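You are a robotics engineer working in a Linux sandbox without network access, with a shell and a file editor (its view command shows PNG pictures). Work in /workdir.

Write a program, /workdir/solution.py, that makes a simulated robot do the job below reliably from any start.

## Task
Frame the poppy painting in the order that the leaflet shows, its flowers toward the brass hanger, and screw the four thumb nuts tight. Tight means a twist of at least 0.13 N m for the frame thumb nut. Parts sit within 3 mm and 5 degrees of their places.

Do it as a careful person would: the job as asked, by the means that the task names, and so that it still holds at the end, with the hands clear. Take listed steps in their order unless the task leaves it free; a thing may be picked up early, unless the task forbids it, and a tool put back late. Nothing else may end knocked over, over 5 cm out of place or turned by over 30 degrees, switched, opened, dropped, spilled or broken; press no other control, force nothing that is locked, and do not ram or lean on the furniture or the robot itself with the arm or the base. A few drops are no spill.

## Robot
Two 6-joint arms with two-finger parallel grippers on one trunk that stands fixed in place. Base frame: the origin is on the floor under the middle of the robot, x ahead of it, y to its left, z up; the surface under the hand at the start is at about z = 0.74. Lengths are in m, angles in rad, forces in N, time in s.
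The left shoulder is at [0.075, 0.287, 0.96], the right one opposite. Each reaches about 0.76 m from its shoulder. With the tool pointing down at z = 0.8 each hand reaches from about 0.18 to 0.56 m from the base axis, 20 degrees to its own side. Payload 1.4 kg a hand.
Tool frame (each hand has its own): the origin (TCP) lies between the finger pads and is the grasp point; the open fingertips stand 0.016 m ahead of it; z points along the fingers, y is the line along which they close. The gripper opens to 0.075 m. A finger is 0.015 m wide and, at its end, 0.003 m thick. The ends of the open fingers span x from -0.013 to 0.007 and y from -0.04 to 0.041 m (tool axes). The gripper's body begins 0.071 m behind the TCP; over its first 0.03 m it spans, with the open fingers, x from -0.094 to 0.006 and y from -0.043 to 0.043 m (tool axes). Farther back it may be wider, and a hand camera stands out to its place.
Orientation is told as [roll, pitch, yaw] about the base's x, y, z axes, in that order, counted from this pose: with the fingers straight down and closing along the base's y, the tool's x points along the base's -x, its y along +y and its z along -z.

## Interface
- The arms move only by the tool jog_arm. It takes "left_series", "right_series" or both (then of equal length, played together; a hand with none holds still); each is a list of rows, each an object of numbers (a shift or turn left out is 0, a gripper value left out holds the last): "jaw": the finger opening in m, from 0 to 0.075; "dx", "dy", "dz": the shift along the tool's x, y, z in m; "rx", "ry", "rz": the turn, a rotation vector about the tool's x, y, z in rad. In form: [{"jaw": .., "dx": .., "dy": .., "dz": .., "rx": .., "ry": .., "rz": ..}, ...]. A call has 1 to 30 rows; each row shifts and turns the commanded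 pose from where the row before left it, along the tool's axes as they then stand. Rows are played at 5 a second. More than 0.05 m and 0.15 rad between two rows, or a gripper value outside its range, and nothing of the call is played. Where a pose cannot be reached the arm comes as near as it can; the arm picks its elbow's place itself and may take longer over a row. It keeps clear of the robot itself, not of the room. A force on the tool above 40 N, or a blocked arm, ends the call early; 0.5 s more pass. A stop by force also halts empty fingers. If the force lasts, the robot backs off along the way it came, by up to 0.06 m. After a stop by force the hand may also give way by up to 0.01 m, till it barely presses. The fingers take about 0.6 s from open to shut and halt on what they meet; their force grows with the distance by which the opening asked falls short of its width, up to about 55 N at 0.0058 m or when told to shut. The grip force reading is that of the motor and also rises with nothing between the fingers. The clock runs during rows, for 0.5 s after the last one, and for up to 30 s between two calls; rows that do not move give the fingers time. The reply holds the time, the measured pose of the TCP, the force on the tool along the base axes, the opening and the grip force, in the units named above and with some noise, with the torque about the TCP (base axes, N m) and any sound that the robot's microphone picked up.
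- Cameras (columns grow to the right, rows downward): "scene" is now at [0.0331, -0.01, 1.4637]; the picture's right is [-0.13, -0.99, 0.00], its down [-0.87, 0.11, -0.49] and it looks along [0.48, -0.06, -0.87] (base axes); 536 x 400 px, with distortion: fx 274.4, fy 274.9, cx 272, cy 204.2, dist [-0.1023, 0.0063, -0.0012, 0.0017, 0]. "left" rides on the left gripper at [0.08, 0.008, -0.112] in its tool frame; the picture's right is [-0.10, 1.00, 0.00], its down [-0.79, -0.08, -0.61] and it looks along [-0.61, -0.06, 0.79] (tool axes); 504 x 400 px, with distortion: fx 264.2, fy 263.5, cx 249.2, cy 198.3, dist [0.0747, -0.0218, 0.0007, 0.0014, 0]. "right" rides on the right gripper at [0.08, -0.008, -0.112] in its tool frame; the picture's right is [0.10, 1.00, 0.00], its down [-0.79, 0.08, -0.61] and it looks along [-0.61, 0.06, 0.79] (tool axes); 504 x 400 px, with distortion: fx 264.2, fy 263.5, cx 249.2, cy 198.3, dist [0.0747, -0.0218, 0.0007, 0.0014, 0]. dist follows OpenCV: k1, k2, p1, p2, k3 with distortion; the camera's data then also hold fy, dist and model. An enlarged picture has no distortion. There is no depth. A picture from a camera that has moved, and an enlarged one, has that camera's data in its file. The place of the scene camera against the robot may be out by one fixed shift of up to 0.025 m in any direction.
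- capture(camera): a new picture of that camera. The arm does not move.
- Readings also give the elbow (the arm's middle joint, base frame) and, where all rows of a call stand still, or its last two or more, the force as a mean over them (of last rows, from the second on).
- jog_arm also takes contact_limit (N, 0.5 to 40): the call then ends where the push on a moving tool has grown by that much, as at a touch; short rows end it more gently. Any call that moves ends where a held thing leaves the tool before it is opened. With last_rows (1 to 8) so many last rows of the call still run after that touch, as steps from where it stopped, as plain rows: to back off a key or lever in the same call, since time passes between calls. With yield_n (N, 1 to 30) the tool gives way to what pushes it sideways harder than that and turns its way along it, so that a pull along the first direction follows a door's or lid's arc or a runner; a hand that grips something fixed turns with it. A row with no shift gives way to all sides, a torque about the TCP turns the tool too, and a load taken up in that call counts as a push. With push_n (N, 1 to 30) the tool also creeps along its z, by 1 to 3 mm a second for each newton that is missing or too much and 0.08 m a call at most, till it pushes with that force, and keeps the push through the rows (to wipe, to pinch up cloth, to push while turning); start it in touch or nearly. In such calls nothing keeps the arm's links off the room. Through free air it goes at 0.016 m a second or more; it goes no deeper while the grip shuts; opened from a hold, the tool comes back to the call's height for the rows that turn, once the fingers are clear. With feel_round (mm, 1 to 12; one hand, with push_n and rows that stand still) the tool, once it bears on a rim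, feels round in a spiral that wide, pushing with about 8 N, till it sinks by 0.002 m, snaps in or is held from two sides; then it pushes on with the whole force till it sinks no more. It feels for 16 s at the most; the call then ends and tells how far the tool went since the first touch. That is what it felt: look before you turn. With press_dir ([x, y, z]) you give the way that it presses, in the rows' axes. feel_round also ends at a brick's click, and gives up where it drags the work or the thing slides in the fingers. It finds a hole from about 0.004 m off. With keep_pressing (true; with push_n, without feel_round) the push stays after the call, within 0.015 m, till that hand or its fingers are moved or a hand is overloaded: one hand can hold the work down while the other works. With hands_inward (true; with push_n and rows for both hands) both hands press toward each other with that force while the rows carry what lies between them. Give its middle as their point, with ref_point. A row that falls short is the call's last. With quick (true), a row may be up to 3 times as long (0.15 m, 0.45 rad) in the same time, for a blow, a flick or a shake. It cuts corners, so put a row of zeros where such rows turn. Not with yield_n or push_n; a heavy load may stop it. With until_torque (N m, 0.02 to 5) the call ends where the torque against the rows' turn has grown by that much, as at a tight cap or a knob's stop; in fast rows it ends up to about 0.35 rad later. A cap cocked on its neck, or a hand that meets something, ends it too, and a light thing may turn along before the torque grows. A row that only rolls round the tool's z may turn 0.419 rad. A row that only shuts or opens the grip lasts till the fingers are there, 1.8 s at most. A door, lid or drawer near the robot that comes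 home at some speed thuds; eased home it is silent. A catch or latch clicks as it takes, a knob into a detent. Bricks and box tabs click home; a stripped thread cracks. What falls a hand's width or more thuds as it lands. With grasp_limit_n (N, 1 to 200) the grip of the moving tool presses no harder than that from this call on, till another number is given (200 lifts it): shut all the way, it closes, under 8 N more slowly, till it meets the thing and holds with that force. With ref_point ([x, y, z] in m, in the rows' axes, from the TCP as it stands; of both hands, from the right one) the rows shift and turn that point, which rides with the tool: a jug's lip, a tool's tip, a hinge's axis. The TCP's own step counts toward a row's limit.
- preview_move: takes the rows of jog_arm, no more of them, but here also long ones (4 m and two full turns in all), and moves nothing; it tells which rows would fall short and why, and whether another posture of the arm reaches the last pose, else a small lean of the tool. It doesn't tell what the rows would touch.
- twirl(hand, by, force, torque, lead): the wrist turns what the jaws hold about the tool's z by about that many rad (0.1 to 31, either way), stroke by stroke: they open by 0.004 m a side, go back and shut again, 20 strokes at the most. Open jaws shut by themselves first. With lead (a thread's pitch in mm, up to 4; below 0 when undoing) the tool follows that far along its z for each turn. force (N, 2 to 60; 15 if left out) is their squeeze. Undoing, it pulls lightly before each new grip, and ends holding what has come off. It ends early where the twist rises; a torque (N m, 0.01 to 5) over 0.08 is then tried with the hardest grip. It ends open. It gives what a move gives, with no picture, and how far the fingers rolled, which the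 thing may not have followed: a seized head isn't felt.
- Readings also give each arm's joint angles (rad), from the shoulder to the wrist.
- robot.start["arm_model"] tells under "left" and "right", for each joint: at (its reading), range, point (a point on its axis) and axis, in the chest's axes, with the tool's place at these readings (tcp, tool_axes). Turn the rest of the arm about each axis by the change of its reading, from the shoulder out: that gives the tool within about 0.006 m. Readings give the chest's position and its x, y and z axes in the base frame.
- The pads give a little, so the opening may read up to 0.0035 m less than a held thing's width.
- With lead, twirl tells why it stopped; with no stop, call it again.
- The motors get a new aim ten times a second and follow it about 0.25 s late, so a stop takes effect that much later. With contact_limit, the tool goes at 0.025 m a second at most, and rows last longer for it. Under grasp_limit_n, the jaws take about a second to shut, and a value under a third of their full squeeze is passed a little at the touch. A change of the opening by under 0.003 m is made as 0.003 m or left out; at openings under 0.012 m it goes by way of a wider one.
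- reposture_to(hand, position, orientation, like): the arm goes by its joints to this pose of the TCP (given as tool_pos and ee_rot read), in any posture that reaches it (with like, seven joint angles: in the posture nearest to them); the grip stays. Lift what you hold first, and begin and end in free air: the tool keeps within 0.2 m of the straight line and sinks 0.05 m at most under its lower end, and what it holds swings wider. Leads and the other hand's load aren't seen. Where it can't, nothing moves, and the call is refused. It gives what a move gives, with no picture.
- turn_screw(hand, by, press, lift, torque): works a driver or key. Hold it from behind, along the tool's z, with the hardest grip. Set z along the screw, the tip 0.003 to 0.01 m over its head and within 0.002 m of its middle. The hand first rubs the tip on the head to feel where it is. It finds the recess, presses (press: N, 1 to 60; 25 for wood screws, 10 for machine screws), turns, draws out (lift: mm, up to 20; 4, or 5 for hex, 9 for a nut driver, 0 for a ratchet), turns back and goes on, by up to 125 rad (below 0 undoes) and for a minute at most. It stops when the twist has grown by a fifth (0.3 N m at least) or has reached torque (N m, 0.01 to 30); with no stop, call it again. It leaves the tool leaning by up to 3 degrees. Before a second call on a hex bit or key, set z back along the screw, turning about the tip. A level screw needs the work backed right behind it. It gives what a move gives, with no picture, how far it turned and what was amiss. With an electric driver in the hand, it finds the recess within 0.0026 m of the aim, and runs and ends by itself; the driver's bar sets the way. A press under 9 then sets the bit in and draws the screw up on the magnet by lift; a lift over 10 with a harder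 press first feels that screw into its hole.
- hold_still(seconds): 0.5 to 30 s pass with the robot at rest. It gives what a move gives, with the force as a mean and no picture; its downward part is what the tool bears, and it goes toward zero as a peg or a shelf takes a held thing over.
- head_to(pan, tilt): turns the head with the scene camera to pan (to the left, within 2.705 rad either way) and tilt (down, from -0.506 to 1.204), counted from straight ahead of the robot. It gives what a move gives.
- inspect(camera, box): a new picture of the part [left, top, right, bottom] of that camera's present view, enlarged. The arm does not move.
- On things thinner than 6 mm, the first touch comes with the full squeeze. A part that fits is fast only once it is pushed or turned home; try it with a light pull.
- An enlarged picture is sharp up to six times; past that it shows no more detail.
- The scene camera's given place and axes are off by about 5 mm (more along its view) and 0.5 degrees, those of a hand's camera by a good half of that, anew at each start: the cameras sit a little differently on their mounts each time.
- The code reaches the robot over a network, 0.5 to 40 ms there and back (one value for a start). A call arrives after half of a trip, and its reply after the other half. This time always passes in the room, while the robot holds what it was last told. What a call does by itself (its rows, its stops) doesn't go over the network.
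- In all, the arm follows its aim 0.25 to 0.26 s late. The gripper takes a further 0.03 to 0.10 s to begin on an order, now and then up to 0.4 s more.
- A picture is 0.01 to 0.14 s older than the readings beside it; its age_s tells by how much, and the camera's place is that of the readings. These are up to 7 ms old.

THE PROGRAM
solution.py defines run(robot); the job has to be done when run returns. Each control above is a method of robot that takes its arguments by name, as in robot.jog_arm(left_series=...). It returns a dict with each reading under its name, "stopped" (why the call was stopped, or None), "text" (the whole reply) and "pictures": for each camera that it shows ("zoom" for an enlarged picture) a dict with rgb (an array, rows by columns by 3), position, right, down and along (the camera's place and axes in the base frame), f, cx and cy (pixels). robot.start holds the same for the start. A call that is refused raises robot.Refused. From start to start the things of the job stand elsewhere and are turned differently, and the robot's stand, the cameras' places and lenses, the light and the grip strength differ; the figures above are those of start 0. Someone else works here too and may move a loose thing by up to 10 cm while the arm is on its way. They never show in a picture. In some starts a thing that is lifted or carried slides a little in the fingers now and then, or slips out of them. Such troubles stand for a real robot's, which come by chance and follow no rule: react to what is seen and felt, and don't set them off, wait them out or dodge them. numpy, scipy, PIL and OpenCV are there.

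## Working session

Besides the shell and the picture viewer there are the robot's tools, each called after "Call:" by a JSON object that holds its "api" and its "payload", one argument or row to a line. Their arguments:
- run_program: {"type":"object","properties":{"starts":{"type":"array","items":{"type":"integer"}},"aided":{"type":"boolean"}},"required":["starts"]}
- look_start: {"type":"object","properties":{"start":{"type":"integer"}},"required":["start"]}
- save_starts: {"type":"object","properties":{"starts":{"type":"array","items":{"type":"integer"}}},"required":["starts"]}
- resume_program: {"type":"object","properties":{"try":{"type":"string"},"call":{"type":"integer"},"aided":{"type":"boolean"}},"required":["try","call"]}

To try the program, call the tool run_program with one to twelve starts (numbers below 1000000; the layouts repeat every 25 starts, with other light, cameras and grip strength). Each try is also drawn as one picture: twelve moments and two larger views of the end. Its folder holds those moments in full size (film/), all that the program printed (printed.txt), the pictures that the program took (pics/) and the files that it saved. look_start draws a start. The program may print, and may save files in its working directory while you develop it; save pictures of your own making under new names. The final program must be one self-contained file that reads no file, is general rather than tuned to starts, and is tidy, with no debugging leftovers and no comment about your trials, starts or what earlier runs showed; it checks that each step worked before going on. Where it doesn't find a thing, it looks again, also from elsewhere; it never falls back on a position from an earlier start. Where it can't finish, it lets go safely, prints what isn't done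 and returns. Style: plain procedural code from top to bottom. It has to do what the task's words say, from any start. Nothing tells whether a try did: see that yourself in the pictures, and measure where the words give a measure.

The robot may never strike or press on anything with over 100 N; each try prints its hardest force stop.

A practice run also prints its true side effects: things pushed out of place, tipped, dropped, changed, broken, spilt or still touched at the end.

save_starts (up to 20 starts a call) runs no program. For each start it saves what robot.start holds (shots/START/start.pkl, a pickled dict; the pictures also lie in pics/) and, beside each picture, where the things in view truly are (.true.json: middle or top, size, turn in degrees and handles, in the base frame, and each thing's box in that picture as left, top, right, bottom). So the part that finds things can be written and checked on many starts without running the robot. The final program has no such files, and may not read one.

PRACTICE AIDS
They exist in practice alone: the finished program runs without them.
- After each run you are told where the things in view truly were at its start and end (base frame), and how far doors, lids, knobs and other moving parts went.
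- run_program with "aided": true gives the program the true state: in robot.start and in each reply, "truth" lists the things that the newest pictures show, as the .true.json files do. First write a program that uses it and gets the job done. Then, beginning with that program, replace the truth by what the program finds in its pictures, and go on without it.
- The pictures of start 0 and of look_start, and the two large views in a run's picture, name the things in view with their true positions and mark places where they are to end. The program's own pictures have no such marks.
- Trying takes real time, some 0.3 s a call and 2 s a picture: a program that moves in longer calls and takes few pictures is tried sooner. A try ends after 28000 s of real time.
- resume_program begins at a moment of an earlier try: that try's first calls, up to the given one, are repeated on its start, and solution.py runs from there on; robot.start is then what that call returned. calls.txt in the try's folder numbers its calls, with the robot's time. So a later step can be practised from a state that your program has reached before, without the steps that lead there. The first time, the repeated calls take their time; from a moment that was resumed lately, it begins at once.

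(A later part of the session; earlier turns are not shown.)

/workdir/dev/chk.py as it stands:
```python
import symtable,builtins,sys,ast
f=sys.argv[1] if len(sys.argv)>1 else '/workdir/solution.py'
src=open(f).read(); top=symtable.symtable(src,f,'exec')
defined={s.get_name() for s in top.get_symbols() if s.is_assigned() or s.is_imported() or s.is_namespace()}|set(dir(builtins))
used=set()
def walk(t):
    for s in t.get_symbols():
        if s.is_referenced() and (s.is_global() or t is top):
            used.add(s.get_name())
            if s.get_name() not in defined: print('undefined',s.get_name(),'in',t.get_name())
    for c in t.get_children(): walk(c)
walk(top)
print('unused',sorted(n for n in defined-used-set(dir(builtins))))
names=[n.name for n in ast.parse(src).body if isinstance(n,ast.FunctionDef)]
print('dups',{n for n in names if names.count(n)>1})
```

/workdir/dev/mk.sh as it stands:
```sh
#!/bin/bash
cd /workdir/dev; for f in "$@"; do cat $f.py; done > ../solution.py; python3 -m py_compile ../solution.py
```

Call:
{"api": "run_program", "payload": {
  "starts": [19,11,2]
}}

```text
start 19: the program ran to its end; ended at 77 s after 44 calls; force stops 0; side effects: none; picture: runs/037_start19/film.png
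truly, at the start (base frame, m): frame back middle [0.544, 0.076, 0.763], turned 112.0 degrees; poppy painting middle [0.551, -0.175, 0.755], turned -58.0 degrees; red window mount middle [0.323, 0.187, 0.755], turned -90.0 degrees; cream window mount middle [0.387, -0.214, 0.755], turned -95.0 degrees; gilt slip middle [0.34, -0.031, 0.755], turned -90.0 degrees; acrylic pane middle [0.345, 0.36, 0.755], turned -90.0 degrees; walnut frame middle [0.569, 0.382, 0.746], turned 67.0 degrees; frame thumb nut middle [0.282, -0.223, 0.746], turned 32.0 degrees; frame thumb nut middle [0.767, -0.293, 0.746], turned -76.0 degrees; frame thumb nut middle [0.574, -0.349, 0.746], turned 27.0 degrees; frame thumb nut middle [0.42, -0.356, 0.746], turned -97.0 degrees; sheet rest middle [0.323, 0.187, 0.747], turned -90.0 degrees; red tube middle [0.363, -0.439, 0.748], turned -5.0 degrees; white box right front ear middle [0.328, -0.551, 0.741], turned to -0.0 degrees (shut 90.0, open 0.0); sheet rest middle [0.34, -0.031, 0.747], turned -90.0 degrees; white box inner wall middle [0.433, -0.5, 0.741], turned to -0.0 degrees (shut 90.0, open 0.0)
truly, at the end (base frame, m): frame back middle [0.544, 0.076, 0.763], turned 112.0 degrees; poppy painting middle [0.551, -0.175, 0.755], turned -58.0 degrees; red window mount middle [0.323, 0.187, 0.755], turned -90.0 degrees; cream window mount middle [0.387, -0.214, 0.755], turned -95.0 degrees; gilt slip middle [0.34, -0.031, 0.755], turned -90.0 degrees; acrylic pane middle [0.345, 0.36, 0.755], turned -90.0 degrees; walnut frame middle [0.569, 0.382, 0.746], turned 67.0 degrees; frame thumb nut middle [0.282, -0.223, 0.746], turned 32.0 degrees; frame thumb nut middle [0.54, -0.392, 0.746], turned -79.0 degrees; frame thumb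 nut middle [0.574, -0.349, 0.746], turned 27.0 degrees; frame thumb nut middle [0.42, -0.356, 0.746], turned -97.0 degrees; sheet rest middle [0.345, 0.36, 0.747], turned -90.0 degrees; white box right front ear middle [0.328, -0.551, 0.741], turned to -0.0 degrees (shut 90.0, open 0.0); red tube middle [0.363, -0.439, 0.748], turned -5.0 degrees; sheet rest middle [0.323, 0.187, 0.747], turned -90.0 degrees; white box right side middle [0.328, -0.653, 0.741], turned to -0.0 degrees (shut 90.0, open 0.0)
truly, parts that move: white box right front ear turns from 90 (shut) to 0 (open) degrees: -0 at the start, -0 to -0 on the way, -0 at the end; white box inner wall turns from 90 (shut) to 0 (open) degrees: -0 at the start, -0 to -0 on the way, -0 at the end; white box wall top turns from 90 (shut) to 0 (open) degrees: -0 at the start, -0 to -0 on the way, -0 at the end; white box right side turns from 90 (shut) to 0 (open) degrees: -0 at the start, -0 to -0 on the way, -0 at the end; white box left front ear turns from 90 (shut) to 0 (open) degrees: -0 at the start, -0 to -0 on the way, -0 at the end

start 11: the program ran to its end; ended at 76 s after 43 calls; force stops 0; side effects: none; picture: runs/037_start11/film.png
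truly, at the start (base frame, m): frame back middle [0.591, -0.024, 0.763], turned 172.0 degrees; poppy painting middle [0.59, -0.314, 0.755], turned -96.0 degrees; red window mount middle [0.407, 0.052, 0.755], turned -91.0 degrees; cream window mount middle [0.393, -0.369, 0.755], turned -89.0 degrees; gilt slip middle [0.396, -0.176, 0.755], turned -85.0 degrees; acrylic pane middle [0.412, 0.225, 0.755], turned -89.0 degrees; walnut frame middle [0.591, 0.281, 0.746], turned -76.0 degrees; frame thumb nut middle [0.497, -0.369, 0.746], turned 129.0 degrees; frame thumb nut middle [0.514, -0.444, 0.746], turned -167.0 degrees; frame thumb nut middle [0.574, -0.2, 0.746], turned -55.0 degrees; frame thumb nut middle [0.71, -0.526, 0.746], turned -31.0 degrees; sheet rest middle [0.407, 0.052, 0.747], turned -91.0 degrees; sheet rest middle [0.396, -0.176, 0.747], turned -85.0 degrees; sheet rest middle [0.393, -0.369, 0.747], turned -89.0 degrees; sheet rest middle [0.412, 0.225, 0.747], turned -89.0 degrees; sheet rest middle [0.59, -0.314, 0.747], turned -96.0 degrees
truly, at the end (base frame, m): frame back middle [0.591, -0.024, 0.763], turned 172.0 degrees; poppy painting middle [0.59, -0.314, 0.755], turned -96.0 degrees; red window mount middle [0.407, 0.052, 0.755], turned -91.0 degrees; cream window mount middle [0.393, -0.369, 0.755], turned -89.0 degrees; gilt slip middle [0.396, -0.176, 0.755], turned -85.0 degrees; acrylic pane middle [0.412, 0.225, 0.755], turned -89.0 degrees; walnut frame middle [0.591, 0.281, 0.746], turned -76.0 degrees; frame thumb nut middle [0.497, -0.369, 0.746], turned 129.0 degrees; frame thumb nut middle [0.514, -0.444, 0.746], turned -167.0 degrees; frame thumb nut middle [0.574, -0.2, 0.746], turned -55.0 degrees; frame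 thumb nut middle [0.488, -0.313, 0.746], turned -25.0 degrees; sheet rest middle [0.393, -0.369, 0.747], turned -89.0 degrees; sheet rest middle [0.412, 0.225, 0.747], turned -89.0 degrees; red tube middle [0.413, -0.589, 0.748], turned -5.0 degrees; white box right front ear middle [0.378, -0.702, 0.741], turned to -0.0 degrees (shut 90.0, open 0.0); white box inner wall middle [0.483, -0.65, 0.741], turned to -0.0 degrees (shut 90.0, open 0.0)
truly, parts that move: white box right front ear turns from 90 (shut) to 0 (open) degrees: -0 at the start, -0 to -0 on the way, -0 at the end; white box left front ear turns from 90 (shut) to 0 (open) degrees: -0 at the start, -0 to -0 on the way, -0 at the end; white box inner wall turns from 90 (shut) to 0 (open) degrees: -0 at the start, -0 to -0 on the way, -0 at the end; white box wall top turns from 90 (shut) to 0 (open) degrees: -0 at the start, -0 to -0 on the way, -0 at the end

start 2: the program ran to its end; ended at 77 s after 46 calls; force stops 0; side effects: none; picture: runs/037_start2/film.png
truly, at the start (base frame, m): frame back middle [0.482, -0.035, 0.763], turned 86.0 degrees; poppy painting middle [0.473, -0.277, 0.755], turned -102.0 degrees; red window mount middle [0.279, 0.032, 0.755], turned -96.0 degrees; cream window mount middle [0.317, -0.359, 0.755], turned -97.0 degrees; gilt slip middle [0.284, -0.179, 0.755], turned -87.0 degrees; acrylic pane middle [0.308, 0.219, 0.755], turned -71.0 degrees; walnut frame middle [0.496, 0.201, 0.746], turned -77.0 degrees; frame thumb nut middle [0.567, -0.397, 0.746], turned -64.0 degrees; frame thumb nut middle [0.22, -0.294, 0.746], turned -68.0 degrees; frame thumb nut middle [0.596, -0.232, 0.746], turned -95.0 degrees; frame thumb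 nut middle [0.454, -0.494, 0.746], turned 6.0 degrees; sheet rest middle [0.279, 0.032, 0.747], turned -96.0 degrees; sheet rest middle [0.317, -0.359, 0.747], turned -97.0 degrees; sheet rest middle [0.473, -0.277, 0.747], turned -102.0 degrees; sheet rest middle [0.284, -0.179, 0.747], turned -87.0 degrees; sheet rest middle [0.308, 0.219, 0.747], turned -71.0 degrees
truly, at the end (base frame, m): frame back middle [0.482, -0.035, 0.763], turned 86.0 degrees; poppy painting middle [0.473, -0.277, 0.755], turned -102.0 degrees; red window mount middle [0.279, 0.032, 0.755], turned -96.0 degrees; cream window mount middle [0.317, -0.359, 0.755], turned -97.0 degrees; gilt slip middle [0.284, -0.179, 0.755], turned -87.0 degrees; acrylic pane middle [0.308, 0.219, 0.755], turned -71.0 degrees; walnut frame middle [0.496, 0.201, 0.746], turned -77.0 degrees; frame thumb nut middle [0.567, -0.397, 0.746], turned -64.0 degrees; frame thumb nut middle [0.421, -0.384, 0.746], turned -152.0 degrees; frame thumb nut middle [0.596, -0.232, 0.746], turned -95.0 degrees; frame thumb nut middle [0.454, -0.494, 0.746], turned 6.0 degrees; sheet rest middle [0.317, -0.359, 0.747], turned -97.0 degrees; red tube middle [0.313, -0.589, 0.748], turned -5.0 degrees; sheet rest middle [0.308, 0.219, 0.747], turned -71.0 degrees; white box right front ear middle [0.278, -0.702, 0.741], turned to -0.0 degrees (shut 90.0, open 0.0); white box inner wall middle [0.383, -0.65, 0.741], turned to -0.0 degrees (shut 90.0, open 0.0)
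truly, parts that move: white box inner wall turns from 90 (shut) to 0 (open) degrees: -0 at the start, -0 to -0 on the way, -0 at the end; white box right front ear turns from 90 (shut) to 0 (open) degrees: -0 at the start, -0 to -0 on the way, -0 at the end
```

```bash
cd /workdir/dev && ./mk.sh geo kin vis ctl plan act find shove lay nut trail main && python3 chk.py
```

```text
unused ['run', 'unmark']
dups {'view_of'}
```

Call:
{"api": "run_program", "payload": {
  "starts": [100,101,103,104,105,106,107,108,109,110,111,112],
  "aided": true
}}

```text
start 100: the program ran to its end; ended at 344 s after 178 calls; force stops 0; side effects: none; picture: runs/038_start100/film.png
truly, at the start (base frame, m): frame back middle [0.507, -0.05, 0.763], turned -95.0 degrees; poppy painting middle [0.457, -0.283, 0.755], turned -73.0 degrees; red window mount middle [0.321, 0.05, 0.755], turned -91.0 degrees; cream window mount middle [0.285, -0.331, 0.755], turned -80.0 degrees; gilt slip middle [0.282, -0.134, 0.755], turned -94.0 degrees; acrylic pane middle [0.293, 0.231, 0.755], turned -92.0 degrees; walnut frame middle [0.504, 0.232, 0.746], turned 67.0 degrees; frame thumb nut middle [0.618, -0.473, 0.746], turned -17.0 degrees; frame thumb nut middle [0.641, -0.182, 0.746], turned -132.0 degrees; frame thumb nut middle [0.597, -0.321, 0.746], turned -159.0 degrees; sheet rest middle [0.321, 0.05, 0.747], turned -91.0 degrees; sheet rest middle [0.282, -0.134, 0.747], turned -94.0 degrees; sheet rest middle [0.457, -0.283, 0.747], turned -73.0 degrees; sheet rest middle [0.285, -0.331, 0.747], turned -80.0 degrees; sheet rest middle [0.293, 0.231, 0.747], turned -92.0 degrees; red tube middle [0.313, -0.539, 0.748], turned -5.0 degrees
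truly, at the end (base frame, m): frame back middle [0.507, -0.053, 0.763], turned -94.0 degrees; poppy painting middle [0.495, -0.052, 0.749], turned -93.0 degrees; red window mount middle [0.496, -0.053, 0.752], turned -94.0 degrees; cream window mount middle [0.49, -0.082, 0.776], turned 76.0 degrees; gilt slip middle [0.282, -0.134, 0.755], turned -94.0 degrees; acrylic pane middle [0.293, 0.231, 0.755], turned -92.0 degrees; walnut frame middle [0.504, 0.232, 0.746], turned 67.0 degrees; frame thumb nut middle [0.618, -0.473, 0.746], turned -17.0 degrees; frame thumb nut middle [0.641, -0.182, 0.746], turned -132.0 degrees; frame thumb nut middle [0.716, -0.357, 0.746], turned 87.0 degrees; frame thumb nut middle [0.597, -0.321, 0.746], turned -159.0 degrees; sheet rest middle [0.293, 0.231, 0.747], turned -92.0 degrees; red tube middle [0.313, -0.539, 0.748], turned -5.0 degrees; sheet rest middle [0.285, -0.331, 0.747], turned -80.0 degrees; white box right front ear middle [0.278, -0.652, 0.741], turned to -0.0 degrees (shut 90.0, open 0.0); white box inner wall middle [0.383, -0.6, 0.741], turned to -0.0 degrees (shut 90.0, open 0.0)
truly, parts that move: white box inner wall turns from 90 (shut) to 0 (open) degrees: -0 at the start, -0 to -0 on the way, -0 at the end; white box wall top turns from 90 (shut) to 0 (open) degrees: -0 at the start, -0 to -0 on the way, -0 at the end; white box right front ear turns from 90 (shut) to 0 (open) degrees: -0 at the start, -0 to -0 on the way, -0 at the end
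Setback: the cream slipped out of the fingers
Setback: the cream is not in the back
Setback: the cream is not in the back
Setback: the cream is not in the back
Setback: the cream is not in the back
Stopped: five tries in a row have failed. Not laid: cream, gilt, pane, frame - nuts not tight: 4.

start 101: the program ran to its end; ended at 565 s after 314 calls; force stops 0; side effects: none; picture: runs/038_start101/film.png
truly, at the start (base frame, m): frame back middle [0.429, 0.131, 0.763], turned -96.0 degrees; poppy painting middle [0.44, -0.132, 0.755], turned -88.0 degrees; red window mount middle [0.243, 0.161, 0.755], turned -78.0 degrees; cream window mount middle [0.229, -0.208, 0.755], turned -84.0 degrees; gilt slip middle [0.254, -0.023, 0.755], turned -91.0 degrees; acrylic pane middle [0.282, 0.376, 0.755], turned -89.0 degrees; walnut frame middle [0.482, 0.394, 0.746], turned 108.0 degrees; frame thumb nut middle [0.381, -0.321, 0.746], turned 9.0 degrees; frame thumb nut middle [0.322, -0.183, 0.746], turned 119.0 degrees; frame thumb nut middle [0.449, -0.02, 0.746], turned 146.0 degrees; frame thumb nut middle [0.547, -0.231, 0.746], turned 168.0 degrees; sheet rest middle [0.254, -0.023, 0.747], turned -91.0 degrees; sheet rest middle [0.44, -0.132, 0.747], turned -88.0 degrees; sheet rest middle [0.229, -0.208, 0.747], turned -84.0 degrees; sheet rest middle [0.243, 0.161, 0.747], turned -78.0 degrees; sheet rest middle [0.282, 0.376, 0.747], turned -89.0 degrees
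truly, at the end (base frame, m): frame back middle [0.429, 0.143, 0.763], turned -100.0 degrees; poppy painting middle [0.416, 0.145, 0.749], turned -100.0 degrees; red window mount middle [0.416, 0.146, 0.752], turned -100.0 degrees; cream window mount middle [0.416, 0.146, 0.755], turned -100.0 degrees; gilt slip middle [0.417, 0.146, 0.758], turned -100.0 degrees; acrylic pane middle [0.417, 0.145, 0.761], turned -100.0 degrees; walnut frame middle [0.482, 0.394, 0.746], turned 108.0 degrees; frame thumb nut middle [0.381, -0.321, 0.746], turned 9.0 degrees; frame thumb nut middle [0.322, -0.183, 0.746], turned 119.0 degrees; frame thumb nut middle [0.449, -0.02, 0.746], turned 146.0 degrees; frame thumb nut middle [0.547, -0.231, 0.746], turned 168.0 degrees; sheet rest middle [0.282, 0.374, 0.747], turned -88.0 degrees; red tube middle [0.263, -0.439, 0.748], turned -5.0 degrees; white box right front ear middle [0.228, -0.552, 0.741], turned to -0.0 degrees (shut 90.0, open 0.0); white box inner wall middle [0.333, -0.5, 0.741], turned to -0.0 degrees (shut 90.0, open 0.0); white box wall top middle [0.333, -0.526, 0.741], turned to -0.0 degrees (shut 90.0, open 0.0)
truly, parts that move: white box inner wall turns from 90 (shut) to 0 (open) degrees: -0 at the start, -0 to -0 on the way, -0 at the end; white box wall top turns from 90 (shut) to 0 (open) degrees: -0 at the start, -0 to -0 on the way, -0 at the end; white box front wall turns from 90 (shut) to 0 (open) degrees: -0 at the start, -0 to -0 on the way, -0 at the end; white box right front ear turns from 90 (shut) to 0 (open) degrees: -0 at the start, -0 to -0 on the way, -0 at the end
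Setback: the fingers missed the pane
Setback: the fingers did not close on the part
Setback: the fingers did not close on the part
Setback: the fingers did not close on the part
Setback: the fingers did not close on the part
Setback: the fingers did not close on the part
Stopped: five tries in a row have failed. Not laid: frame - nuts not tight: 4.

start 103: the program ran to its end; ended at 1269 s after 798 calls; force stops 0; side effects: none; picture: runs/038_start103/film.png
truly, at the start (base frame, m): frame back middle [0.51, 0.077, 0.763], turned -136.0 degrees; poppy painting middle [0.512, -0.16, 0.755], turned -116.0 degrees; red window mount middle [0.309, 0.201, 0.755], turned -90.0 degrees; cream window mount middle [0.332, -0.193, 0.755], turned -93.0 degrees; gilt slip middle [0.302, 0.002, 0.755], turned -85.0 degrees; acrylic pane middle [0.319, 0.406, 0.755], turned -67.0 degrees; walnut frame middle [0.608, 0.347, 0.746], turned -25.0 degrees; frame thumb nut middle [0.485, -0.305, 0.746], turned 6.0 degrees; frame thumb nut middle [0.548, -0.341, 0.746], turned 31.0 degrees; frame thumb nut middle [0.625, -0.174, 0.746], turned 174.0 degrees; frame thumb nut middle [0.334, -0.311, 0.746], turned -162.0 degrees; sheet rest middle [0.332, -0.193, 0.747], turned -93.0 degrees; sheet rest middle [0.302, 0.002, 0.747], turned -85.0 degrees; sheet rest middle [0.309, 0.201, 0.747], turned -90.0 degrees; sheet rest middle [0.512, -0.16, 0.747], turned -116.0 degrees; sheet rest middle [0.319, 0.406, 0.747], turned -67.0 degrees
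truly, at the end (base frame, m): frame back middle [0.446, 0.059, 0.763], turned 65.0 degrees; poppy painting middle [0.456, 0.054, 0.749], turned 65.0 degrees; red window mount middle [0.456, 0.055, 0.752], turned -115.0 degrees; cream window mount middle [0.456, 0.054, 0.755], turned 65.0 degrees; gilt slip middle [0.456, 0.054, 0.758], turned -115.0 degrees; acrylic pane middle [0.457, 0.054, 0.761], turned 65.0 degrees; walnut frame middle [0.456, 0.054, 0.769], turned 65.0 degrees; frame thumb nut middle [0.551, 0.104, 0.782], turned -107.0 degrees; frame thumb nut middle [0.362, 0.004, 0.782], turned 53.0 degrees; frame thumb nut middle [0.48, -0.05, 0.782], turned 164.0 degrees; frame thumb nut middle [0.433, 0.159, 0.782], turned 61.0 degrees; red tube middle [0.313, -0.439, 0.748], turned -5.0 degrees; white box right front ear middle [0.278, -0.552, 0.741], turned to -0.0 degrees (shut 90.0, open 0.0); sheet rest middle [0.32, 0.405, 0.747], turned -68.0 degrees; sheet rest middle [0.309, 0.201, 0.747], turned -90.0 degrees; white box inner wall middle [0.383, -0.5, 0.741], turned to -0.0 degrees (shut 90.0, open 0.0)
truly, parts that move: white box right front ear turns from 90 (shut) to 0 (open) degrees: -0 at the start, -0 to -0 on the way, -0 at the end; white box inner wall turns from 90 (shut) to 0 (open) degrees: -0 at the start, -0 to -0 on the way, -0 at the end; white box wall top turns from 90 (shut) to 0 (open) degrees: -0 at the start, -0 to -0 on the way, -0 at the end; white box left front ear turns from 90 (shut) to 0 (open) degrees: -0 at the start, -0 to -0 on the way, -0 at the end
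The painting is framed and the four nuts are tight.

start 104: the program ran to its end; ended at 1291 s after 823 calls; force stops 0; side effects: none; picture: runs/038_start104/film.png
truly, at the start (base frame, m): frame back middle [0.539, 0.132, 0.763], turned -91.0 degrees; poppy painting middle [0.524, -0.191, 0.755], turned -80.0 degrees; red window mount middle [0.353, 0.194, 0.755], turned -77.0 degrees; cream window mount middle [0.345, -0.209, 0.755], turned -79.0 degrees; gilt slip middle [0.348, -0.003, 0.755], turned -100.0 degrees; acrylic pane middle [0.349, 0.374, 0.755], turned -88.0 degrees; walnut frame middle [0.55, 0.343, 0.746], turned 174.0 degrees; frame thumb nut middle [0.335, -0.338, 0.746], turned 70.0 degrees; frame thumb nut middle [0.588, -0.058, 0.746], turned -7.0 degrees; frame thumb nut middle [0.567, -0.301, 0.746], turned 91.0 degrees; frame thumb nut middle [0.636, -0.067, 0.746], turned -155.0 degrees; sheet rest middle [0.353, 0.194, 0.747], turned -77.0 degrees; red tube middle [0.363, -0.439, 0.748], turned -5.0 degrees; white box right front ear middle [0.328, -0.551, 0.741], turned to -0.0 degrees (shut 90.0, open 0.0); sheet rest middle [0.349, 0.374, 0.747], turned -88.0 degrees; white box inner wall middle [0.433, -0.5, 0.741], turned to -0.0 degrees (shut 90.0, open 0.0)
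truly, at the end (base frame, m): frame back middle [0.523, -0.01, 0.763], turned 135.0 degrees; poppy painting middle [0.531, -0.002, 0.749], turned 135.0 degrees; red window mount middle [0.531, -0.002, 0.752], turned 135.0 degrees; cream window mount middle [0.532, -0.001, 0.755], turned 135.0 degrees; gilt slip middle [0.532, -0.002, 0.758], turned 135.0 degrees; acrylic pane middle [0.531, -0.002, 0.761], turned 135.0 degrees; walnut frame middle [0.532, -0.002, 0.769], turned -44.0 degrees; frame thumb nut middle [0.517, 0.104, 0.782], turned -97.0 degrees; frame thumb nut middle [0.517, -0.124, 0.746], turned -8.0 degrees; frame thumb nut middle [0.546, -0.108, 0.782], turned -132.0 degrees; frame thumb nut middle [0.638, -0.015, 0.782], turned -57.0 degrees; sheet rest middle [0.35, 0.371, 0.747], turned -86.0 degrees; white box right front ear middle [0.328, -0.551, 0.741], turned to -0.0 degrees (shut 90.0, open 0.0); red tube middle [0.363, -0.439, 0.748], turned -5.0 degrees; sheet rest middle [0.353, 0.194, 0.747], turned -77.0 degrees; white box right side middle [0.328, -0.653, 0.741], turned to -0.0 degrees (shut 90.0, open 0.0)
truly, parts that move: white box right front ear turns from 90 (shut) to 0 (open) degrees: -0 at the start, -0 to -0 on the way, -0 at the end; white box inner wall turns from 90 (shut) to 0 (open) degrees: -0 at the start, -0 to -0 on the way, -0 at the end; white box wall top turns from 90 (shut) to 0 (open) degrees: -0 at the start, -0 to -0 on the way, -0 at the end; white box right side turns from 90 (shut) to 0 (open) degrees: -0 at the start, -0 to -0 on the way, -0 at the end
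Setback: the red slipped out of the fingers
Setback: the nut 3 slipped out of the fingers
Setback: the nut 1 slipped out of the fingers
Setback: no loose nut is within reach
Setback: no loose nut is within reach
Setback: no loose nut is within reach
Setback: no loose nut is within reach
Setback: no loose nut is within reach
Stopped: five tries in a row have failed. Not laid: nothing - nuts not tight: 1.

start 105: the program ran to its end; ended at 1219 s after 755 calls; force stops 0; side effects: none; picture: runs/038_start105/film.png
truly, at the start (base frame, m): frame back middle [0.52, 0.101, 0.763], turned -96.0 degrees; poppy painting middle [0.491, -0.17, 0.755], turned -89.0 degrees; red window mount middle [0.33, 0.156, 0.755], turned -98.0 degrees; cream window mount middle [0.336, -0.22, 0.755], turned -89.0 degrees; gilt slip middle [0.336, -0.026, 0.755], turned -89.0 degrees; acrylic pane middle [0.335, 0.351, 0.755], turned -89.0 degrees; walnut frame middle [0.552, 0.381, 0.746], turned -22.0 degrees; frame thumb nut middle [0.598, -0.038, 0.746], turned -45.0 degrees; frame thumb nut middle [0.613, -0.25, 0.746], turned 163.0 degrees; frame thumb nut middle [0.486, -0.379, 0.746], turned 118.0 degrees; frame thumb nut middle [0.527, -0.3, 0.746], turned -100.0 degrees; red tube middle [0.363, -0.439, 0.748], turned -5.0 degrees; white box right front ear middle [0.328, -0.551, 0.741], turned to -0.0 degrees (shut 90.0, open 0.0); sheet rest middle [0.33, 0.156, 0.747], turned -98.0 degrees; white box inner wall middle [0.433, -0.5, 0.741], turned to -0.0 degrees (shut 90.0, open 0.0); white box wall top middle [0.433, -0.526, 0.741], turned to -0.0 degrees (shut 90.0, open 0.0)
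truly, at the end (base frame, m): frame back middle [0.515, 0.079, 0.763], turned 44.0 degrees; poppy painting middle [0.524, 0.071, 0.749], turned 45.0 degrees; red window mount middle [0.523, 0.07, 0.752], turned 44.0 degrees; cream window mount middle [0.524, 0.07, 0.755], turned 44.0 degrees; gilt slip middle [0.524, 0.07, 0.758], turned 44.0 degrees; acrylic pane middle [0.524, 0.069, 0.761], turned 44.0 degrees; walnut frame middle [0.524, 0.07, 0.769], turned 44.0 degrees; frame thumb nut middle [0.596, -0.061, 0.746], turned -44.0 degrees; frame thumb nut middle [0.418, 0.057, 0.782], turned 76.0 degrees; frame thumb nut middle [0.63, 0.083, 0.782], turned -75.0 degrees; frame thumb nut middle [0.539, 0.176, 0.782], turned -156.0 degrees; sheet rest middle [0.335, 0.35, 0.747], turned -88.0 degrees; white box right front ear middle [0.328, -0.551, 0.741], turned to -0.0 degrees (shut 90.0, open 0.0); red tube middle [0.363, -0.439, 0.748], turned -5.0 degrees; sheet rest middle [0.33, 0.156, 0.747], turned -98.0 degrees; white box right side middle [0.328, -0.653, 0.741], turned to -0.0 degrees (shut 90.0, open 0.0)
truly, parts that move: white box right front ear turns from 90 (shut) to 0 (open) degrees: -0 at the start, -0 to -0 on the way, -0 at the end; white box inner wall turns from 90 (shut) to 0 (open) degrees: -0 at the start, -0 to -0 on the way, -0 at the end; white box wall top turns from 90 (shut) to 0 (open) degrees: -0 at the start, -0 to -0 on the way, -0 at the end; white box right side turns from 90 (shut) to 0 (open) degrees: -0 at the start, -0 to -0 on the way, -0 at the end; white box front wall turns from 90 (shut) to 0 (open) degrees: -0 at the start, -0 to -0 on the way, -0 at the end; white box left front ear turns from 90 (shut) to 0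 (open) degrees: -0 at the start, -0 to -0 on the way, -0 at the end
Setback: the back is not where it was
Setback: no loose nut is within reach
Setback: no loose nut is within reach
Setback: no loose nut is within reach
Setback: no loose nut is within reach
Stopped: five tries in a row have failed. Not laid: nothing - nuts not tight: 1.

start 106: the program ran to its end; ended at 960 s after 590 calls; force stops 0; side effects: none; picture: runs/038_start106/film.png
truly, at the start (base frame, m): frame back middle [0.588, -0.055, 0.763], turned -91.0 degrees; poppy painting middle [0.591, -0.259, 0.755], turned -91.0 degrees; red window mount middle [0.372, 0.064, 0.755], turned -91.0 degrees; cream window mount middle [0.392, -0.316, 0.755], turned -83.0 degrees; gilt slip middle [0.415, -0.104, 0.755], turned -89.0 degrees; acrylic pane middle [0.402, 0.276, 0.755], turned -96.0 degrees; walnut frame middle [0.578, 0.265, 0.746], turned -75.0 degrees; frame thumb nut middle [0.677, -0.24, 0.746], turned -13.0 degrees; frame thumb nut middle [0.462, -0.444, 0.746], turned 116.0 degrees; frame thumb nut middle [0.489, -0.266, 0.746], turned 172.0 degrees; frame thumb nut middle [0.506, -0.461, 0.746], turned 26.0 degrees; sheet rest middle [0.392, -0.316, 0.747], turned -83.0 degrees; sheet rest middle [0.372, 0.064, 0.747], turned -91.0 degrees; sheet rest middle [0.415, -0.104, 0.747], turned -89.0 degrees; sheet rest middle [0.591, -0.259, 0.747], turned -91.0 degrees; sheet rest middle [0.402, 0.276, 0.747], turned -96.0 degrees
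truly, at the end (base frame, m): frame back middle [0.564, -0.019, 0.763], turned 20.0 degrees; poppy painting middle [0.567, -0.031, 0.749], turned 20.0 degrees; red window mount middle [0.567, -0.03, 0.752], turned 20.0 degrees; cream window mount middle [0.568, -0.031, 0.755], turned 20.0 degrees; gilt slip middle [0.567, -0.03, 0.758], turned 20.0 degrees; acrylic pane middle [0.567, -0.03, 0.761], turned 20.0 degrees; walnut frame middle [0.567, -0.03, 0.769], turned 20.0 degrees; frame thumb nut middle [0.684, -0.241, 0.746], turned -17.0 degrees; frame thumb nut middle [0.67, -0.062, 0.782], turned -109.0 degrees; frame thumb nut middle [0.446, -0.013, 0.746], turned 76.0 degrees; frame thumb nut middle [0.506, -0.461, 0.746], turned 26.0 degrees; sheet rest middle [0.402, 0.276, 0.747], turned -96.0 degrees; red tube middle [0.413, -0.539, 0.748], turned -5.0 degrees; sheet rest middle [0.392, -0.316, 0.747], turned -83.0 degrees; white box right front ear middle [0.378, -0.652, 0.741], turned to -0.0 degrees (shut 90.0, open 0.0); white box inner wall middle [0.483, -0.6, 0.741], turned to -0.0 degrees (shut 90.0, open 0.0)
truly, parts that move: white box right front ear turns from 90 (shut) to 0 (open) degrees: -0 at the start, -0 to -0 on the way, -0 at the end; white box inner wall turns from 90 (shut) to 0 (open) degrees: -0 at the start, -0 to -0 on the way, -0 at the end; white box wall top turns from 90 (shut) to 0 (open) degrees: -0 at the start, -0 to -0 on the way, -0 at the end
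Setback: the fingers missed the painting
Setback: a nut is not where it was
Setback: a nut is not where it was
Setback: a nut is not where it was
Setback: a nut is not where it was
Setback: a nut is not where it was
Stopped: five tries in a row have failed. Not laid: nothing - nuts not tight: 3.

start 107: the program ran to its end; ended at 294 s after 145 calls; force stops 0; side effects: none; picture: runs/038_start107/film.png
truly, at the start (base frame, m): frame back middle [0.609, 0.085, 0.763], turned 78.0 degrees; poppy painting middle [0.649, -0.157, 0.755], turned -88.0 degrees; red window mount middle [0.431, 0.12, 0.755], turned -89.0 degrees; cream window mount middle [0.403, -0.257, 0.755], turned -90.0 degrees; gilt slip middle [0.392, -0.058, 0.755], turned -100.0 degrees; acrylic pane middle [0.434, 0.346, 0.755], turned -92.0 degrees; walnut frame middle [0.635, 0.349, 0.746], turned -124.0 degrees; frame thumb nut middle [0.747, -0.304, 0.746], turned -11.0 degrees; frame thumb nut middle [0.318, -0.287, 0.746], turned 138.0 degrees; frame thumb nut middle [0.559, -0.42, 0.746], turned -168.0 degrees; frame thumb nut middle [0.523, -0.254, 0.746], turned 37.0 degrees; red tube middle [0.413, -0.488, 0.748], turned -5.0 degrees; sheet rest middle [0.431, 0.12, 0.747], turned -89.0 degrees; white box right front ear middle [0.378, -0.601, 0.741], turned to -0.0 degrees (shut 90.0, open 0.0); sheet rest middle [0.392, -0.058, 0.747], turned -100.0 degrees; sheet rest middle [0.403, -0.257, 0.747], turned -90.0 degrees
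truly, at the end (base frame, m): frame back middle [0.607, 0.067, 0.763], turned -9.0 degrees; poppy painting middle [0.607, 0.08, 0.765], turned -10.0 degrees; red window mount middle [0.431, 0.12, 0.755], turned -89.0 degrees; cream window mount middle [0.403, -0.257, 0.755], turned -90.0 degrees; gilt slip middle [0.392, -0.058, 0.755], turned -100.0 degrees; acrylic pane middle [0.434, 0.346, 0.755], turned -92.0 degrees; walnut frame middle [0.635, 0.349, 0.746], turned -124.0 degrees; frame thumb nut middle [0.747, -0.304, 0.746], turned -11.0 degrees; frame thumb nut middle [0.318, -0.287, 0.746], turned 138.0 degrees; frame thumb nut middle [0.559, -0.42, 0.746], turned -168.0 degrees; frame thumb nut middle [0.523, -0.254, 0.746], turned 37.0 degrees; sheet rest middle [0.434, 0.346, 0.747], turned -92.0 degrees; red tube middle [0.413, -0.488, 0.748], turned -5.0 degrees; white box right front ear middle [0.378, -0.601, 0.741], turned to -0.0 degrees (shut 90.0, open 0.0); white box right side middle [0.378, -0.703, 0.741], turned to -0.0 degrees (shut 90.0, open 0.0); sheet rest middle [0.403, -0.257, 0.747], turned -90.0 degrees
truly, parts that move: white box right front ear turns from 90 (shut) to 0 (open) degrees: -0 at the start, -0 to -0 on the way, -0 at the end; white box inner wall turns from 90 (shut) to 0 (open) degrees: -0 at the start, -0 to -0 on the way, -0 at the end; white box wall top turns from 90 (shut) to 0 (open) degrees: -0 at the start, -0 to -0 on the way, -0 at the end; white box right side turns from 90 (shut) to 0 (open) degrees: -0 at the start, -0 to -0 on the way, -0 at the end
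Setback: the back is not where it was
Setback: the back is not where it was
Setback: the back is not where it was
Setback: the back is not where it was
Setback: the back is not where it was
Setback: the back is not where it was
Stopped: five tries in a row have failed. Not laid: painting, red, cream, gilt, pane, frame - nuts not tight: 4.

start 108: the program ran to its end; ended at 1266 s after 798 calls; force stops 0; side effects: none; picture: runs/038_start108/film.png
truly, at the start (base frame, m): frame back middle [0.536, -0.034, 0.763], turned -101.0 degrees; poppy painting middle [0.558, -0.264, 0.755], turned -119.0 degrees; red window mount middle [0.338, 0.097, 0.755], turned -103.0 degrees; cream window mount middle [0.348, -0.295, 0.755], turned -92.0 degrees; gilt slip middle [0.354, -0.113, 0.755], turned -84.0 degrees; acrylic pane middle [0.369, 0.306, 0.755], turned -83.0 degrees; walnut frame middle [0.577, 0.266, 0.746], turned -75.0 degrees; frame thumb nut middle [0.709, -0.306, 0.746], turned -38.0 degrees; frame thumb nut middle [0.441, -0.227, 0.746], turned 138.0 degrees; frame thumb nut middle [0.453, -0.46, 0.746], turned -132.0 degrees; frame thumb nut middle [0.527, -0.45, 0.746], turned -120.0 degrees; red tube middle [0.363, -0.539, 0.748], turned -5.0 degrees; sheet rest middle [0.338, 0.097, 0.747], turned -103.0 degrees; white box right front ear middle [0.328, -0.652, 0.741], turned to -0.0 degrees (shut 90.0, open 0.0); white box inner wall middle [0.433, -0.6, 0.741], turned to -0.0 degrees (shut 90.0, open 0.0); sheet rest middle [0.354, -0.113, 0.747], turned -84.0 degrees
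truly, at the end (base frame, m): frame back middle [0.502, -0.093, 0.763], turned 99.0 degrees; poppy painting middle [0.514, -0.091, 0.749], turned 99.0 degrees; red window mount middle [0.514, -0.09, 0.752], turned 99.0 degrees; cream window mount middle [0.514, -0.09, 0.755], turned -81.0 degrees; gilt slip middle [0.514, -0.091, 0.758], turned 99.0 degrees; acrylic pane middle [0.514, -0.091, 0.761], turned 99.0 degrees; walnut frame middle [0.514, -0.091, 0.769], turned 99.0 degrees; frame thumb nut middle [0.437, -0.017, 0.782], turned -18.0 degrees; frame thumb nut middle [0.565, 0.004, 0.782], turned -26.0 degrees; frame thumb nut middle [0.464, -0.185, 0.782], turned -80.0 degrees; frame thumb nut middle [0.592, -0.164, 0.782], turned -87.0 degrees; sheet rest middle [0.37, 0.306, 0.747], turned -82.0 degrees; red tube middle [0.363, -0.539, 0.748], turned -5.0 degrees; white box right front ear middle [0.328, -0.652, 0.741], turned to -0.0 degrees (shut 90.0, open 0.0); sheet rest middle [0.348, -0.295, 0.747], turned -92.0 degrees; white box inner wall middle [0.433, -0.6, 0.741], turned to -0.0 degrees (shut 90.0, open 0.0)
truly, parts that move: white box right front ear turns from 90 (shut) to 0 (open) degrees: -0 at the start, -0 to -0 on the way, -0 at the end; white box inner wall turns from 90 (shut) to 0 (open) degrees: -0 at the start, -0 to -0 on the way, -0 at the end; white box wall top turns from 90 (shut) to 0 (open) degrees: -0 at the start, -0 to -0 on the way, -0 at the end
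The painting is framed and the four nuts are tight.

start 109: the program ran to its end; ended at 1516 s after 972 calls; force stops 0; side effects: none; picture: runs/038_start109/film.png
truly, at the start (base frame, m): frame back middle [0.448, 0.11, 0.763], turned -98.0 degrees; poppy painting middle [0.412, -0.139, 0.755], turned -111.0 degrees; red window mount middle [0.24, 0.193, 0.755], turned -79.0 degrees; cream window mount middle [0.229, -0.236, 0.755], turned -91.0 degrees; gilt slip middle [0.238, -0.031, 0.755], turned -89.0 degrees; acrylic pane middle [0.282, 0.409, 0.755], turned -112.0 degrees; walnut frame middle [0.51, 0.424, 0.746], turned 42.0 degrees; frame thumb nut middle [0.521, -0.094, 0.746], turned 150.0 degrees; frame thumb nut middle [0.542, -0.267, 0.746], turned -140.0 degrees; frame thumb nut middle [0.585, -0.378, 0.746], turned 96.0 degrees; frame thumb nut middle [0.346, -0.313, 0.746], turned 27.0 degrees; sheet rest middle [0.238, -0.031, 0.747], turned -89.0 degrees; sheet rest middle [0.412, -0.139, 0.747], turned -111.0 degrees; sheet rest middle [0.24, 0.193, 0.747], turned -79.0 degrees; sheet rest middle [0.229, -0.236, 0.747], turned -91.0 degrees; sheet rest middle [0.282, 0.409, 0.747], turned -112.0 degrees
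truly, at the end (base frame, m): frame back middle [0.376, 0.032, 0.763], turned 95.0 degrees; poppy painting middle [0.388, 0.033, 0.749], turned 95.0 degrees; red window mount middle [0.388, 0.034, 0.752], turned -85.0 degrees; cream window mount middle [0.388, 0.034, 0.755], turned -85.0 degrees; gilt slip middle [0.388, 0.033, 0.758], turned -85.0 degrees; acrylic pane middle [0.388, 0.033, 0.761], turned 95.0 degrees; walnut frame middle [0.389, 0.033, 0.769], turned -85.0 degrees; frame thumb nut middle [0.331, -0.057, 0.782], turned 134.0 degrees; frame thumb nut middle [0.445, 0.124, 0.782], turned 129.0 degrees; frame thumb nut middle [0.46, -0.045, 0.782], turned 120.0 degrees; frame thumb nut middle [0.316, 0.112, 0.782], turned -84.0 degrees; red tube middle [0.263, -0.439, 0.748], turned -5.0 degrees; sheet rest middle [0.282, 0.406, 0.747], turned -110.0 degrees; white box right front ear middle [0.228, -0.552, 0.741], turned to -0.0 degrees (shut 90.0, open 0.0); white box inner wall middle [0.333, -0.5, 0.741], turned to -0.0 degrees (shut 90.0, open 0.0); sheet rest middle [0.24, 0.193, 0.747], turned -79.0 degrees
truly, parts that move: white box inner wall turns from 90 (shut) to 0 (open) degrees: -0 at the start, -0 to -0 on the way, -0 at the end; white box wall top turns from 90 (shut) to 0 (open) degrees: -0 at the start, -0 to -0 on the way, -0 at the end; white box right front ear turns from 90 (shut) to 0 (open) degrees: -0 at the start, -0 to -0 on the way, -0 at the end; white box left front ear turns from 90 (shut) to 0 (open) degrees: -0 at the start, -0 to -0 on the way, -0 at the end; white box left side turns from 90 (shut) to 0 (open) degrees: -0 at the start, -0 to -0 on the way, -0 at the end; white box front wall turns from 90 (shut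) to 0 (open) degrees: -0 at the start, -0 to -0 on the way, -0 at the end
Setback: the nut does not go over its stud
The painting is framed and the four nuts are tight.

start 110: the program crashed; ended at 1364 s after 857 calls; force stops 0; side effects: none; picture: runs/038_start110/film.png
truly, at the start (base frame, m): frame back middle [0.572, -0.03, 0.763], turned 162.0 degrees; poppy painting middle [0.545, -0.256, 0.755], turned -90.0 degrees; red window mount middle [0.34, 0.059, 0.755], turned -89.0 degrees; cream window mount middle [0.35, -0.312, 0.755], turned -91.0 degrees; gilt slip middle [0.344, -0.11, 0.755], turned -90.0 degrees; acrylic pane middle [0.364, 0.269, 0.755], turned -96.0 degrees; walnut frame middle [0.571, 0.246, 0.746], turned 95.0 degrees; frame thumb nut middle [0.561, -0.399, 0.746], turned 94.0 degrees; frame thumb nut middle [0.458, -0.253, 0.746], turned -176.0 degrees; frame thumb nut middle [0.512, -0.399, 0.746], turned 110.0 degrees; frame thumb nut middle [0.662, -0.184, 0.746], turned -172.0 degrees; sheet rest middle [0.34, 0.059, 0.747], turned -89.0 degrees; sheet rest middle [0.364, 0.269, 0.747], turned -96.0 degrees; red tube middle [0.363, -0.539, 0.748], turned -5.0 degrees; sheet rest middle [0.35, -0.312, 0.747], turned -91.0 degrees; white box right front ear middle [0.328, -0.652, 0.741], turned to -0.0 degrees (shut 90.0, open 0.0)
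truly, at the end (base frame, m): frame back middle [0.481, -0.081, 0.763], turned 80.0 degrees; poppy painting middle [0.493, -0.082, 0.749], turned 80.0 degrees; red window mount middle [0.493, -0.083, 0.752], turned 80.0 degrees; cream window mount middle [0.493, -0.083, 0.755], turned -100.0 degrees; gilt slip middle [0.493, -0.083, 0.758], turned 80.0 degrees; acrylic pane middle [0.493, -0.082, 0.761], turned 80.0 degrees; walnut frame middle [0.493, -0.083, 0.769], turned -100.0 degrees; frame thumb nut middle [0.444, 0.012, 0.782], turned 129.0 degrees; frame thumb nut middle [0.572, -0.011, 0.782], turned 4.0 degrees; frame thumb nut middle [0.414, -0.155, 0.782], turned 114.0 degrees; frame thumb nut middle [0.542, -0.178, 0.782], turned 157.0 degrees; sheet rest middle [0.364, 0.268, 0.747], turned -95.0 degrees; red tube middle [0.363, -0.539, 0.748], turned -5.0 degrees; sheet rest middle [0.35, -0.312, 0.747], turned -91.0 degrees; white box right front ear middle [0.328, -0.652, 0.741], turned to -0.0 degrees (shut 90.0, open 0.0); white box inner wall middle [0.433, -0.6, 0.741], turned to -0.0 degrees (shut 90.0, open 0.0)
truly, parts that move: white box right front ear turns from 90 (shut) to 0 (open) degrees: -0 at the start, -0 to -0 on the way, -0 at the end; white box inner wall turns from 90 (shut) to 0 (open) degrees: -0 at the start, -0 to -0 on the way, -0 at the end
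Setback: the fingers missed the pane
Setback: the back is not where it was
Traceback (most recent call last):
  File "solution.py", line 2318, in run
    work()
    ~~~~^^
  File "solution.py", line 2302, in work
    insist(fasten, 'right')
    ~~~~~~^^^^^^^^^^^^^^^^^
  File "solution.py", line 2273, in insist
    return step(*arguments)
  File "solution.py", line 2145, in fasten
    if not started and not W.arms[hand].load and max(stroke(k, W.parts['back']['T']) for k in bare()) < 2.4:
                                                 ~~~^^^^^^^^^^^^^^^^^^^^^^^^^^^^^^^^^^^^^^^^^^^^^^^^^
ValueError: max() iterable argument is empty

start 111: the program ran to its end; ended at 1540 s after 963 calls; force stops 0; side effects: none; picture: runs/038_start111/film.png
truly, at the start (base frame, m): frame back middle [0.591, -0.024, 0.763], turned 172.0 degrees; poppy painting middle [0.59, -0.314, 0.755], turned -96.0 degrees; red window mount middle [0.407, 0.052, 0.755], turned -91.0 degrees; cream window mount middle [0.393, -0.369, 0.755], turned -89.0 degrees; gilt slip middle [0.396, -0.176, 0.755], turned -85.0 degrees; acrylic pane middle [0.412, 0.225, 0.755], turned -89.0 degrees; walnut frame middle [0.591, 0.281, 0.746], turned -76.0 degrees; frame thumb nut middle [0.497, -0.369, 0.746], turned 129.0 degrees; frame thumb nut middle [0.514, -0.444, 0.746], turned -167.0 degrees; frame thumb nut middle [0.574, -0.2, 0.746], turned -55.0 degrees; frame thumb nut middle [0.71, -0.526, 0.746], turned -31.0 degrees; sheet rest middle [0.396, -0.176, 0.747], turned -85.0 degrees; sheet rest middle [0.407, 0.052, 0.747], turned -91.0 degrees; sheet rest middle [0.393, -0.369, 0.747], turned -89.0 degrees; sheet rest middle [0.412, 0.225, 0.747], turned -89.0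 degrees; sheet rest middle [0.59, -0.314, 0.747], turned -96.0 degrees
truly, at the end (base frame, m): frame back middle [0.549, -0.124, 0.763], turned 109.0 degrees; poppy painting middle [0.56, -0.12, 0.749], turned 109.0 degrees; red window mount middle [0.561, -0.12, 0.752], turned 109.0 degrees; cream window mount middle [0.561, -0.12, 0.755], turned 109.0 degrees; gilt slip middle [0.56, -0.12, 0.758], turned 109.0 degrees; acrylic pane middle [0.56, -0.12, 0.761], turned 109.0 degrees; walnut frame middle [0.561, -0.12, 0.769], turned 109.0 degrees; frame thumb nut middle [0.594, -0.019, 0.782], turned -4.0 degrees; frame thumb nut middle [0.526, -0.222, 0.782], turned -25.0 degrees; frame thumb nut middle [0.649, -0.18, 0.782], turned 40.0 degrees; frame thumb nut middle [0.471, -0.061, 0.782], turned -8.0 degrees; sheet rest middle [0.393, -0.369, 0.747], turned -89.0 degrees; red tube middle [0.413, -0.589, 0.748], turned -5.0 degrees; sheet rest middle [0.413, 0.224, 0.747], turned -88.0 degrees; white box right front ear middle [0.378, -0.702, 0.741], turned to -0.0 degrees (shut 90.0, open 0.0); white box inner wall middle [0.483, -0.65, 0.741], turned to -0.0 degrees (shut 90.0, open 0.0)
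truly, parts that move: white box inner wall turns from 90 (shut) to 0 (open) degrees: -0 at the start, -0 to -0 on the way, -0 at the end; white box right front ear turns from 90 (shut) to 0 (open) degrees: -0 at the start, -0 to -0 on the way, -0 at the end; white box left front ear turns from 90 (shut) to 0 (open) degrees: -0 at the start, -0 to -0 on the way, -0 at the end; white box wall top turns from 90 (shut) to 0 (open) degrees: -0 at the start, -0 to -0 on the way, -0 at the end
The painting is framed and the four nuts are tight.

start 112: the program ran to its end; ended at 1265 s after 773 calls; force stops 0; side effects: none; picture: runs/038_start112/film.png
truly, at the start (base frame, m): frame back middle [0.547, 0.064, 0.763], turned -84.0 degrees; poppy painting middle [0.59, -0.152, 0.755], turned -96.0 degrees; red window mount middle [0.331, 0.164, 0.755], turned -91.0 degrees; cream window mount middle [0.361, -0.202, 0.755], turned -101.0 degrees; gilt slip middle [0.306, -0.01, 0.755], turned -85.0 degrees; acrylic pane middle [0.318, 0.388, 0.755], turned -77.0 degrees; walnut frame middle [0.523, 0.318, 0.746], turned 11.0 degrees; frame thumb nut middle [0.388, -0.345, 0.746], turned 86.0 degrees; frame thumb nut middle [0.545, -0.32, 0.746], turned -18.0 degrees; frame thumb nut middle [0.661, -0.362, 0.746], turned -178.0 degrees; frame thumb nut middle [0.73, -0.251, 0.746], turned -103.0 degrees; sheet rest middle [0.331, 0.164, 0.747], turned -91.0 degrees; sheet rest middle [0.361, -0.202, 0.747], turned -101.0 degrees; sheet rest middle [0.306, -0.01, 0.747], turned -85.0 degrees; sheet rest middle [0.318, 0.388, 0.747], turned -77.0 degrees; sheet rest middle [0.59, -0.152, 0.747], turned -96.0 degrees
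truly, at the end (base frame, m): frame back middle [0.427, -0.022, 0.763], turned 78.0 degrees; poppy painting middle [0.439, -0.024, 0.749], turned 78.0 degrees; red window mount middle [0.439, -0.024, 0.752], turned 78.0 degrees; cream window mount middle [0.439, -0.024, 0.755], turned 78.0 degrees; gilt slip middle [0.439, -0.024, 0.758], turned 78.0 degrees; acrylic pane middle [0.439, -0.024, 0.761], turned 78.0 degrees; walnut frame middle [0.439, -0.024, 0.769], turned 78.0 degrees; frame thumb nut middle [0.52, 0.046, 0.782], turned -83.0 degrees; frame thumb nut middle [0.431, -0.14, 0.746], turned -58.0 degrees; frame thumb nut middle [0.392, 0.072, 0.782], turned -137.0 degrees; frame thumb nut middle [0.357, -0.094, 0.782], turned -107.0 degrees; sheet rest middle [0.318, 0.387, 0.747], turned -77.0 degrees; red tube middle [0.313, -0.439, 0.748], turned -5.0 degrees; white box right front ear middle [0.278, -0.552, 0.741], turned to -0.0 degrees (shut 90.0, open 0.0); white box inner wall middle [0.383, -0.5, 0.741], turned to -0.0 degrees (shut 90.0, open 0.0); white box right side middle [0.278, -0.653, 0.741], turned to -0.0 degrees (shut 90.0, open 0.0)
truly, parts that move: white box right front ear turns from 90 (shut) to 0 (open) degrees: -0 at the start, -0 to -0 on the way, -0 at the end; white box inner wall turns from 90 (shut) to 0 (open) degrees: -0 at the start, -0 to -0 on the way, -0 at the end; white box wall top turns from 90 (shut) to 0 (open) degrees: -0 at the start, -0 to -0 on the way, -0 at the end; white box right side turns from 90 (shut) to 0 (open) degrees: -0 at the start, -0 to -0 on the way, -0 at the end; white box left front ear turns from 90 (shut) to 0 (open) degrees: -0 at the start, -0 to -0 on the way, -0 at the end
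Setback: the nut 2 slipped out of the fingers
Setback: no loose nut is within reach
Setback: a nut is not where it was
Setback: a nut is not where it was
Setback: a nut is not where it was
Setback: a nut is not where it was
Stopped: five tries in a row have failed. Not laid: nothing - nuts not tight: 1.
```

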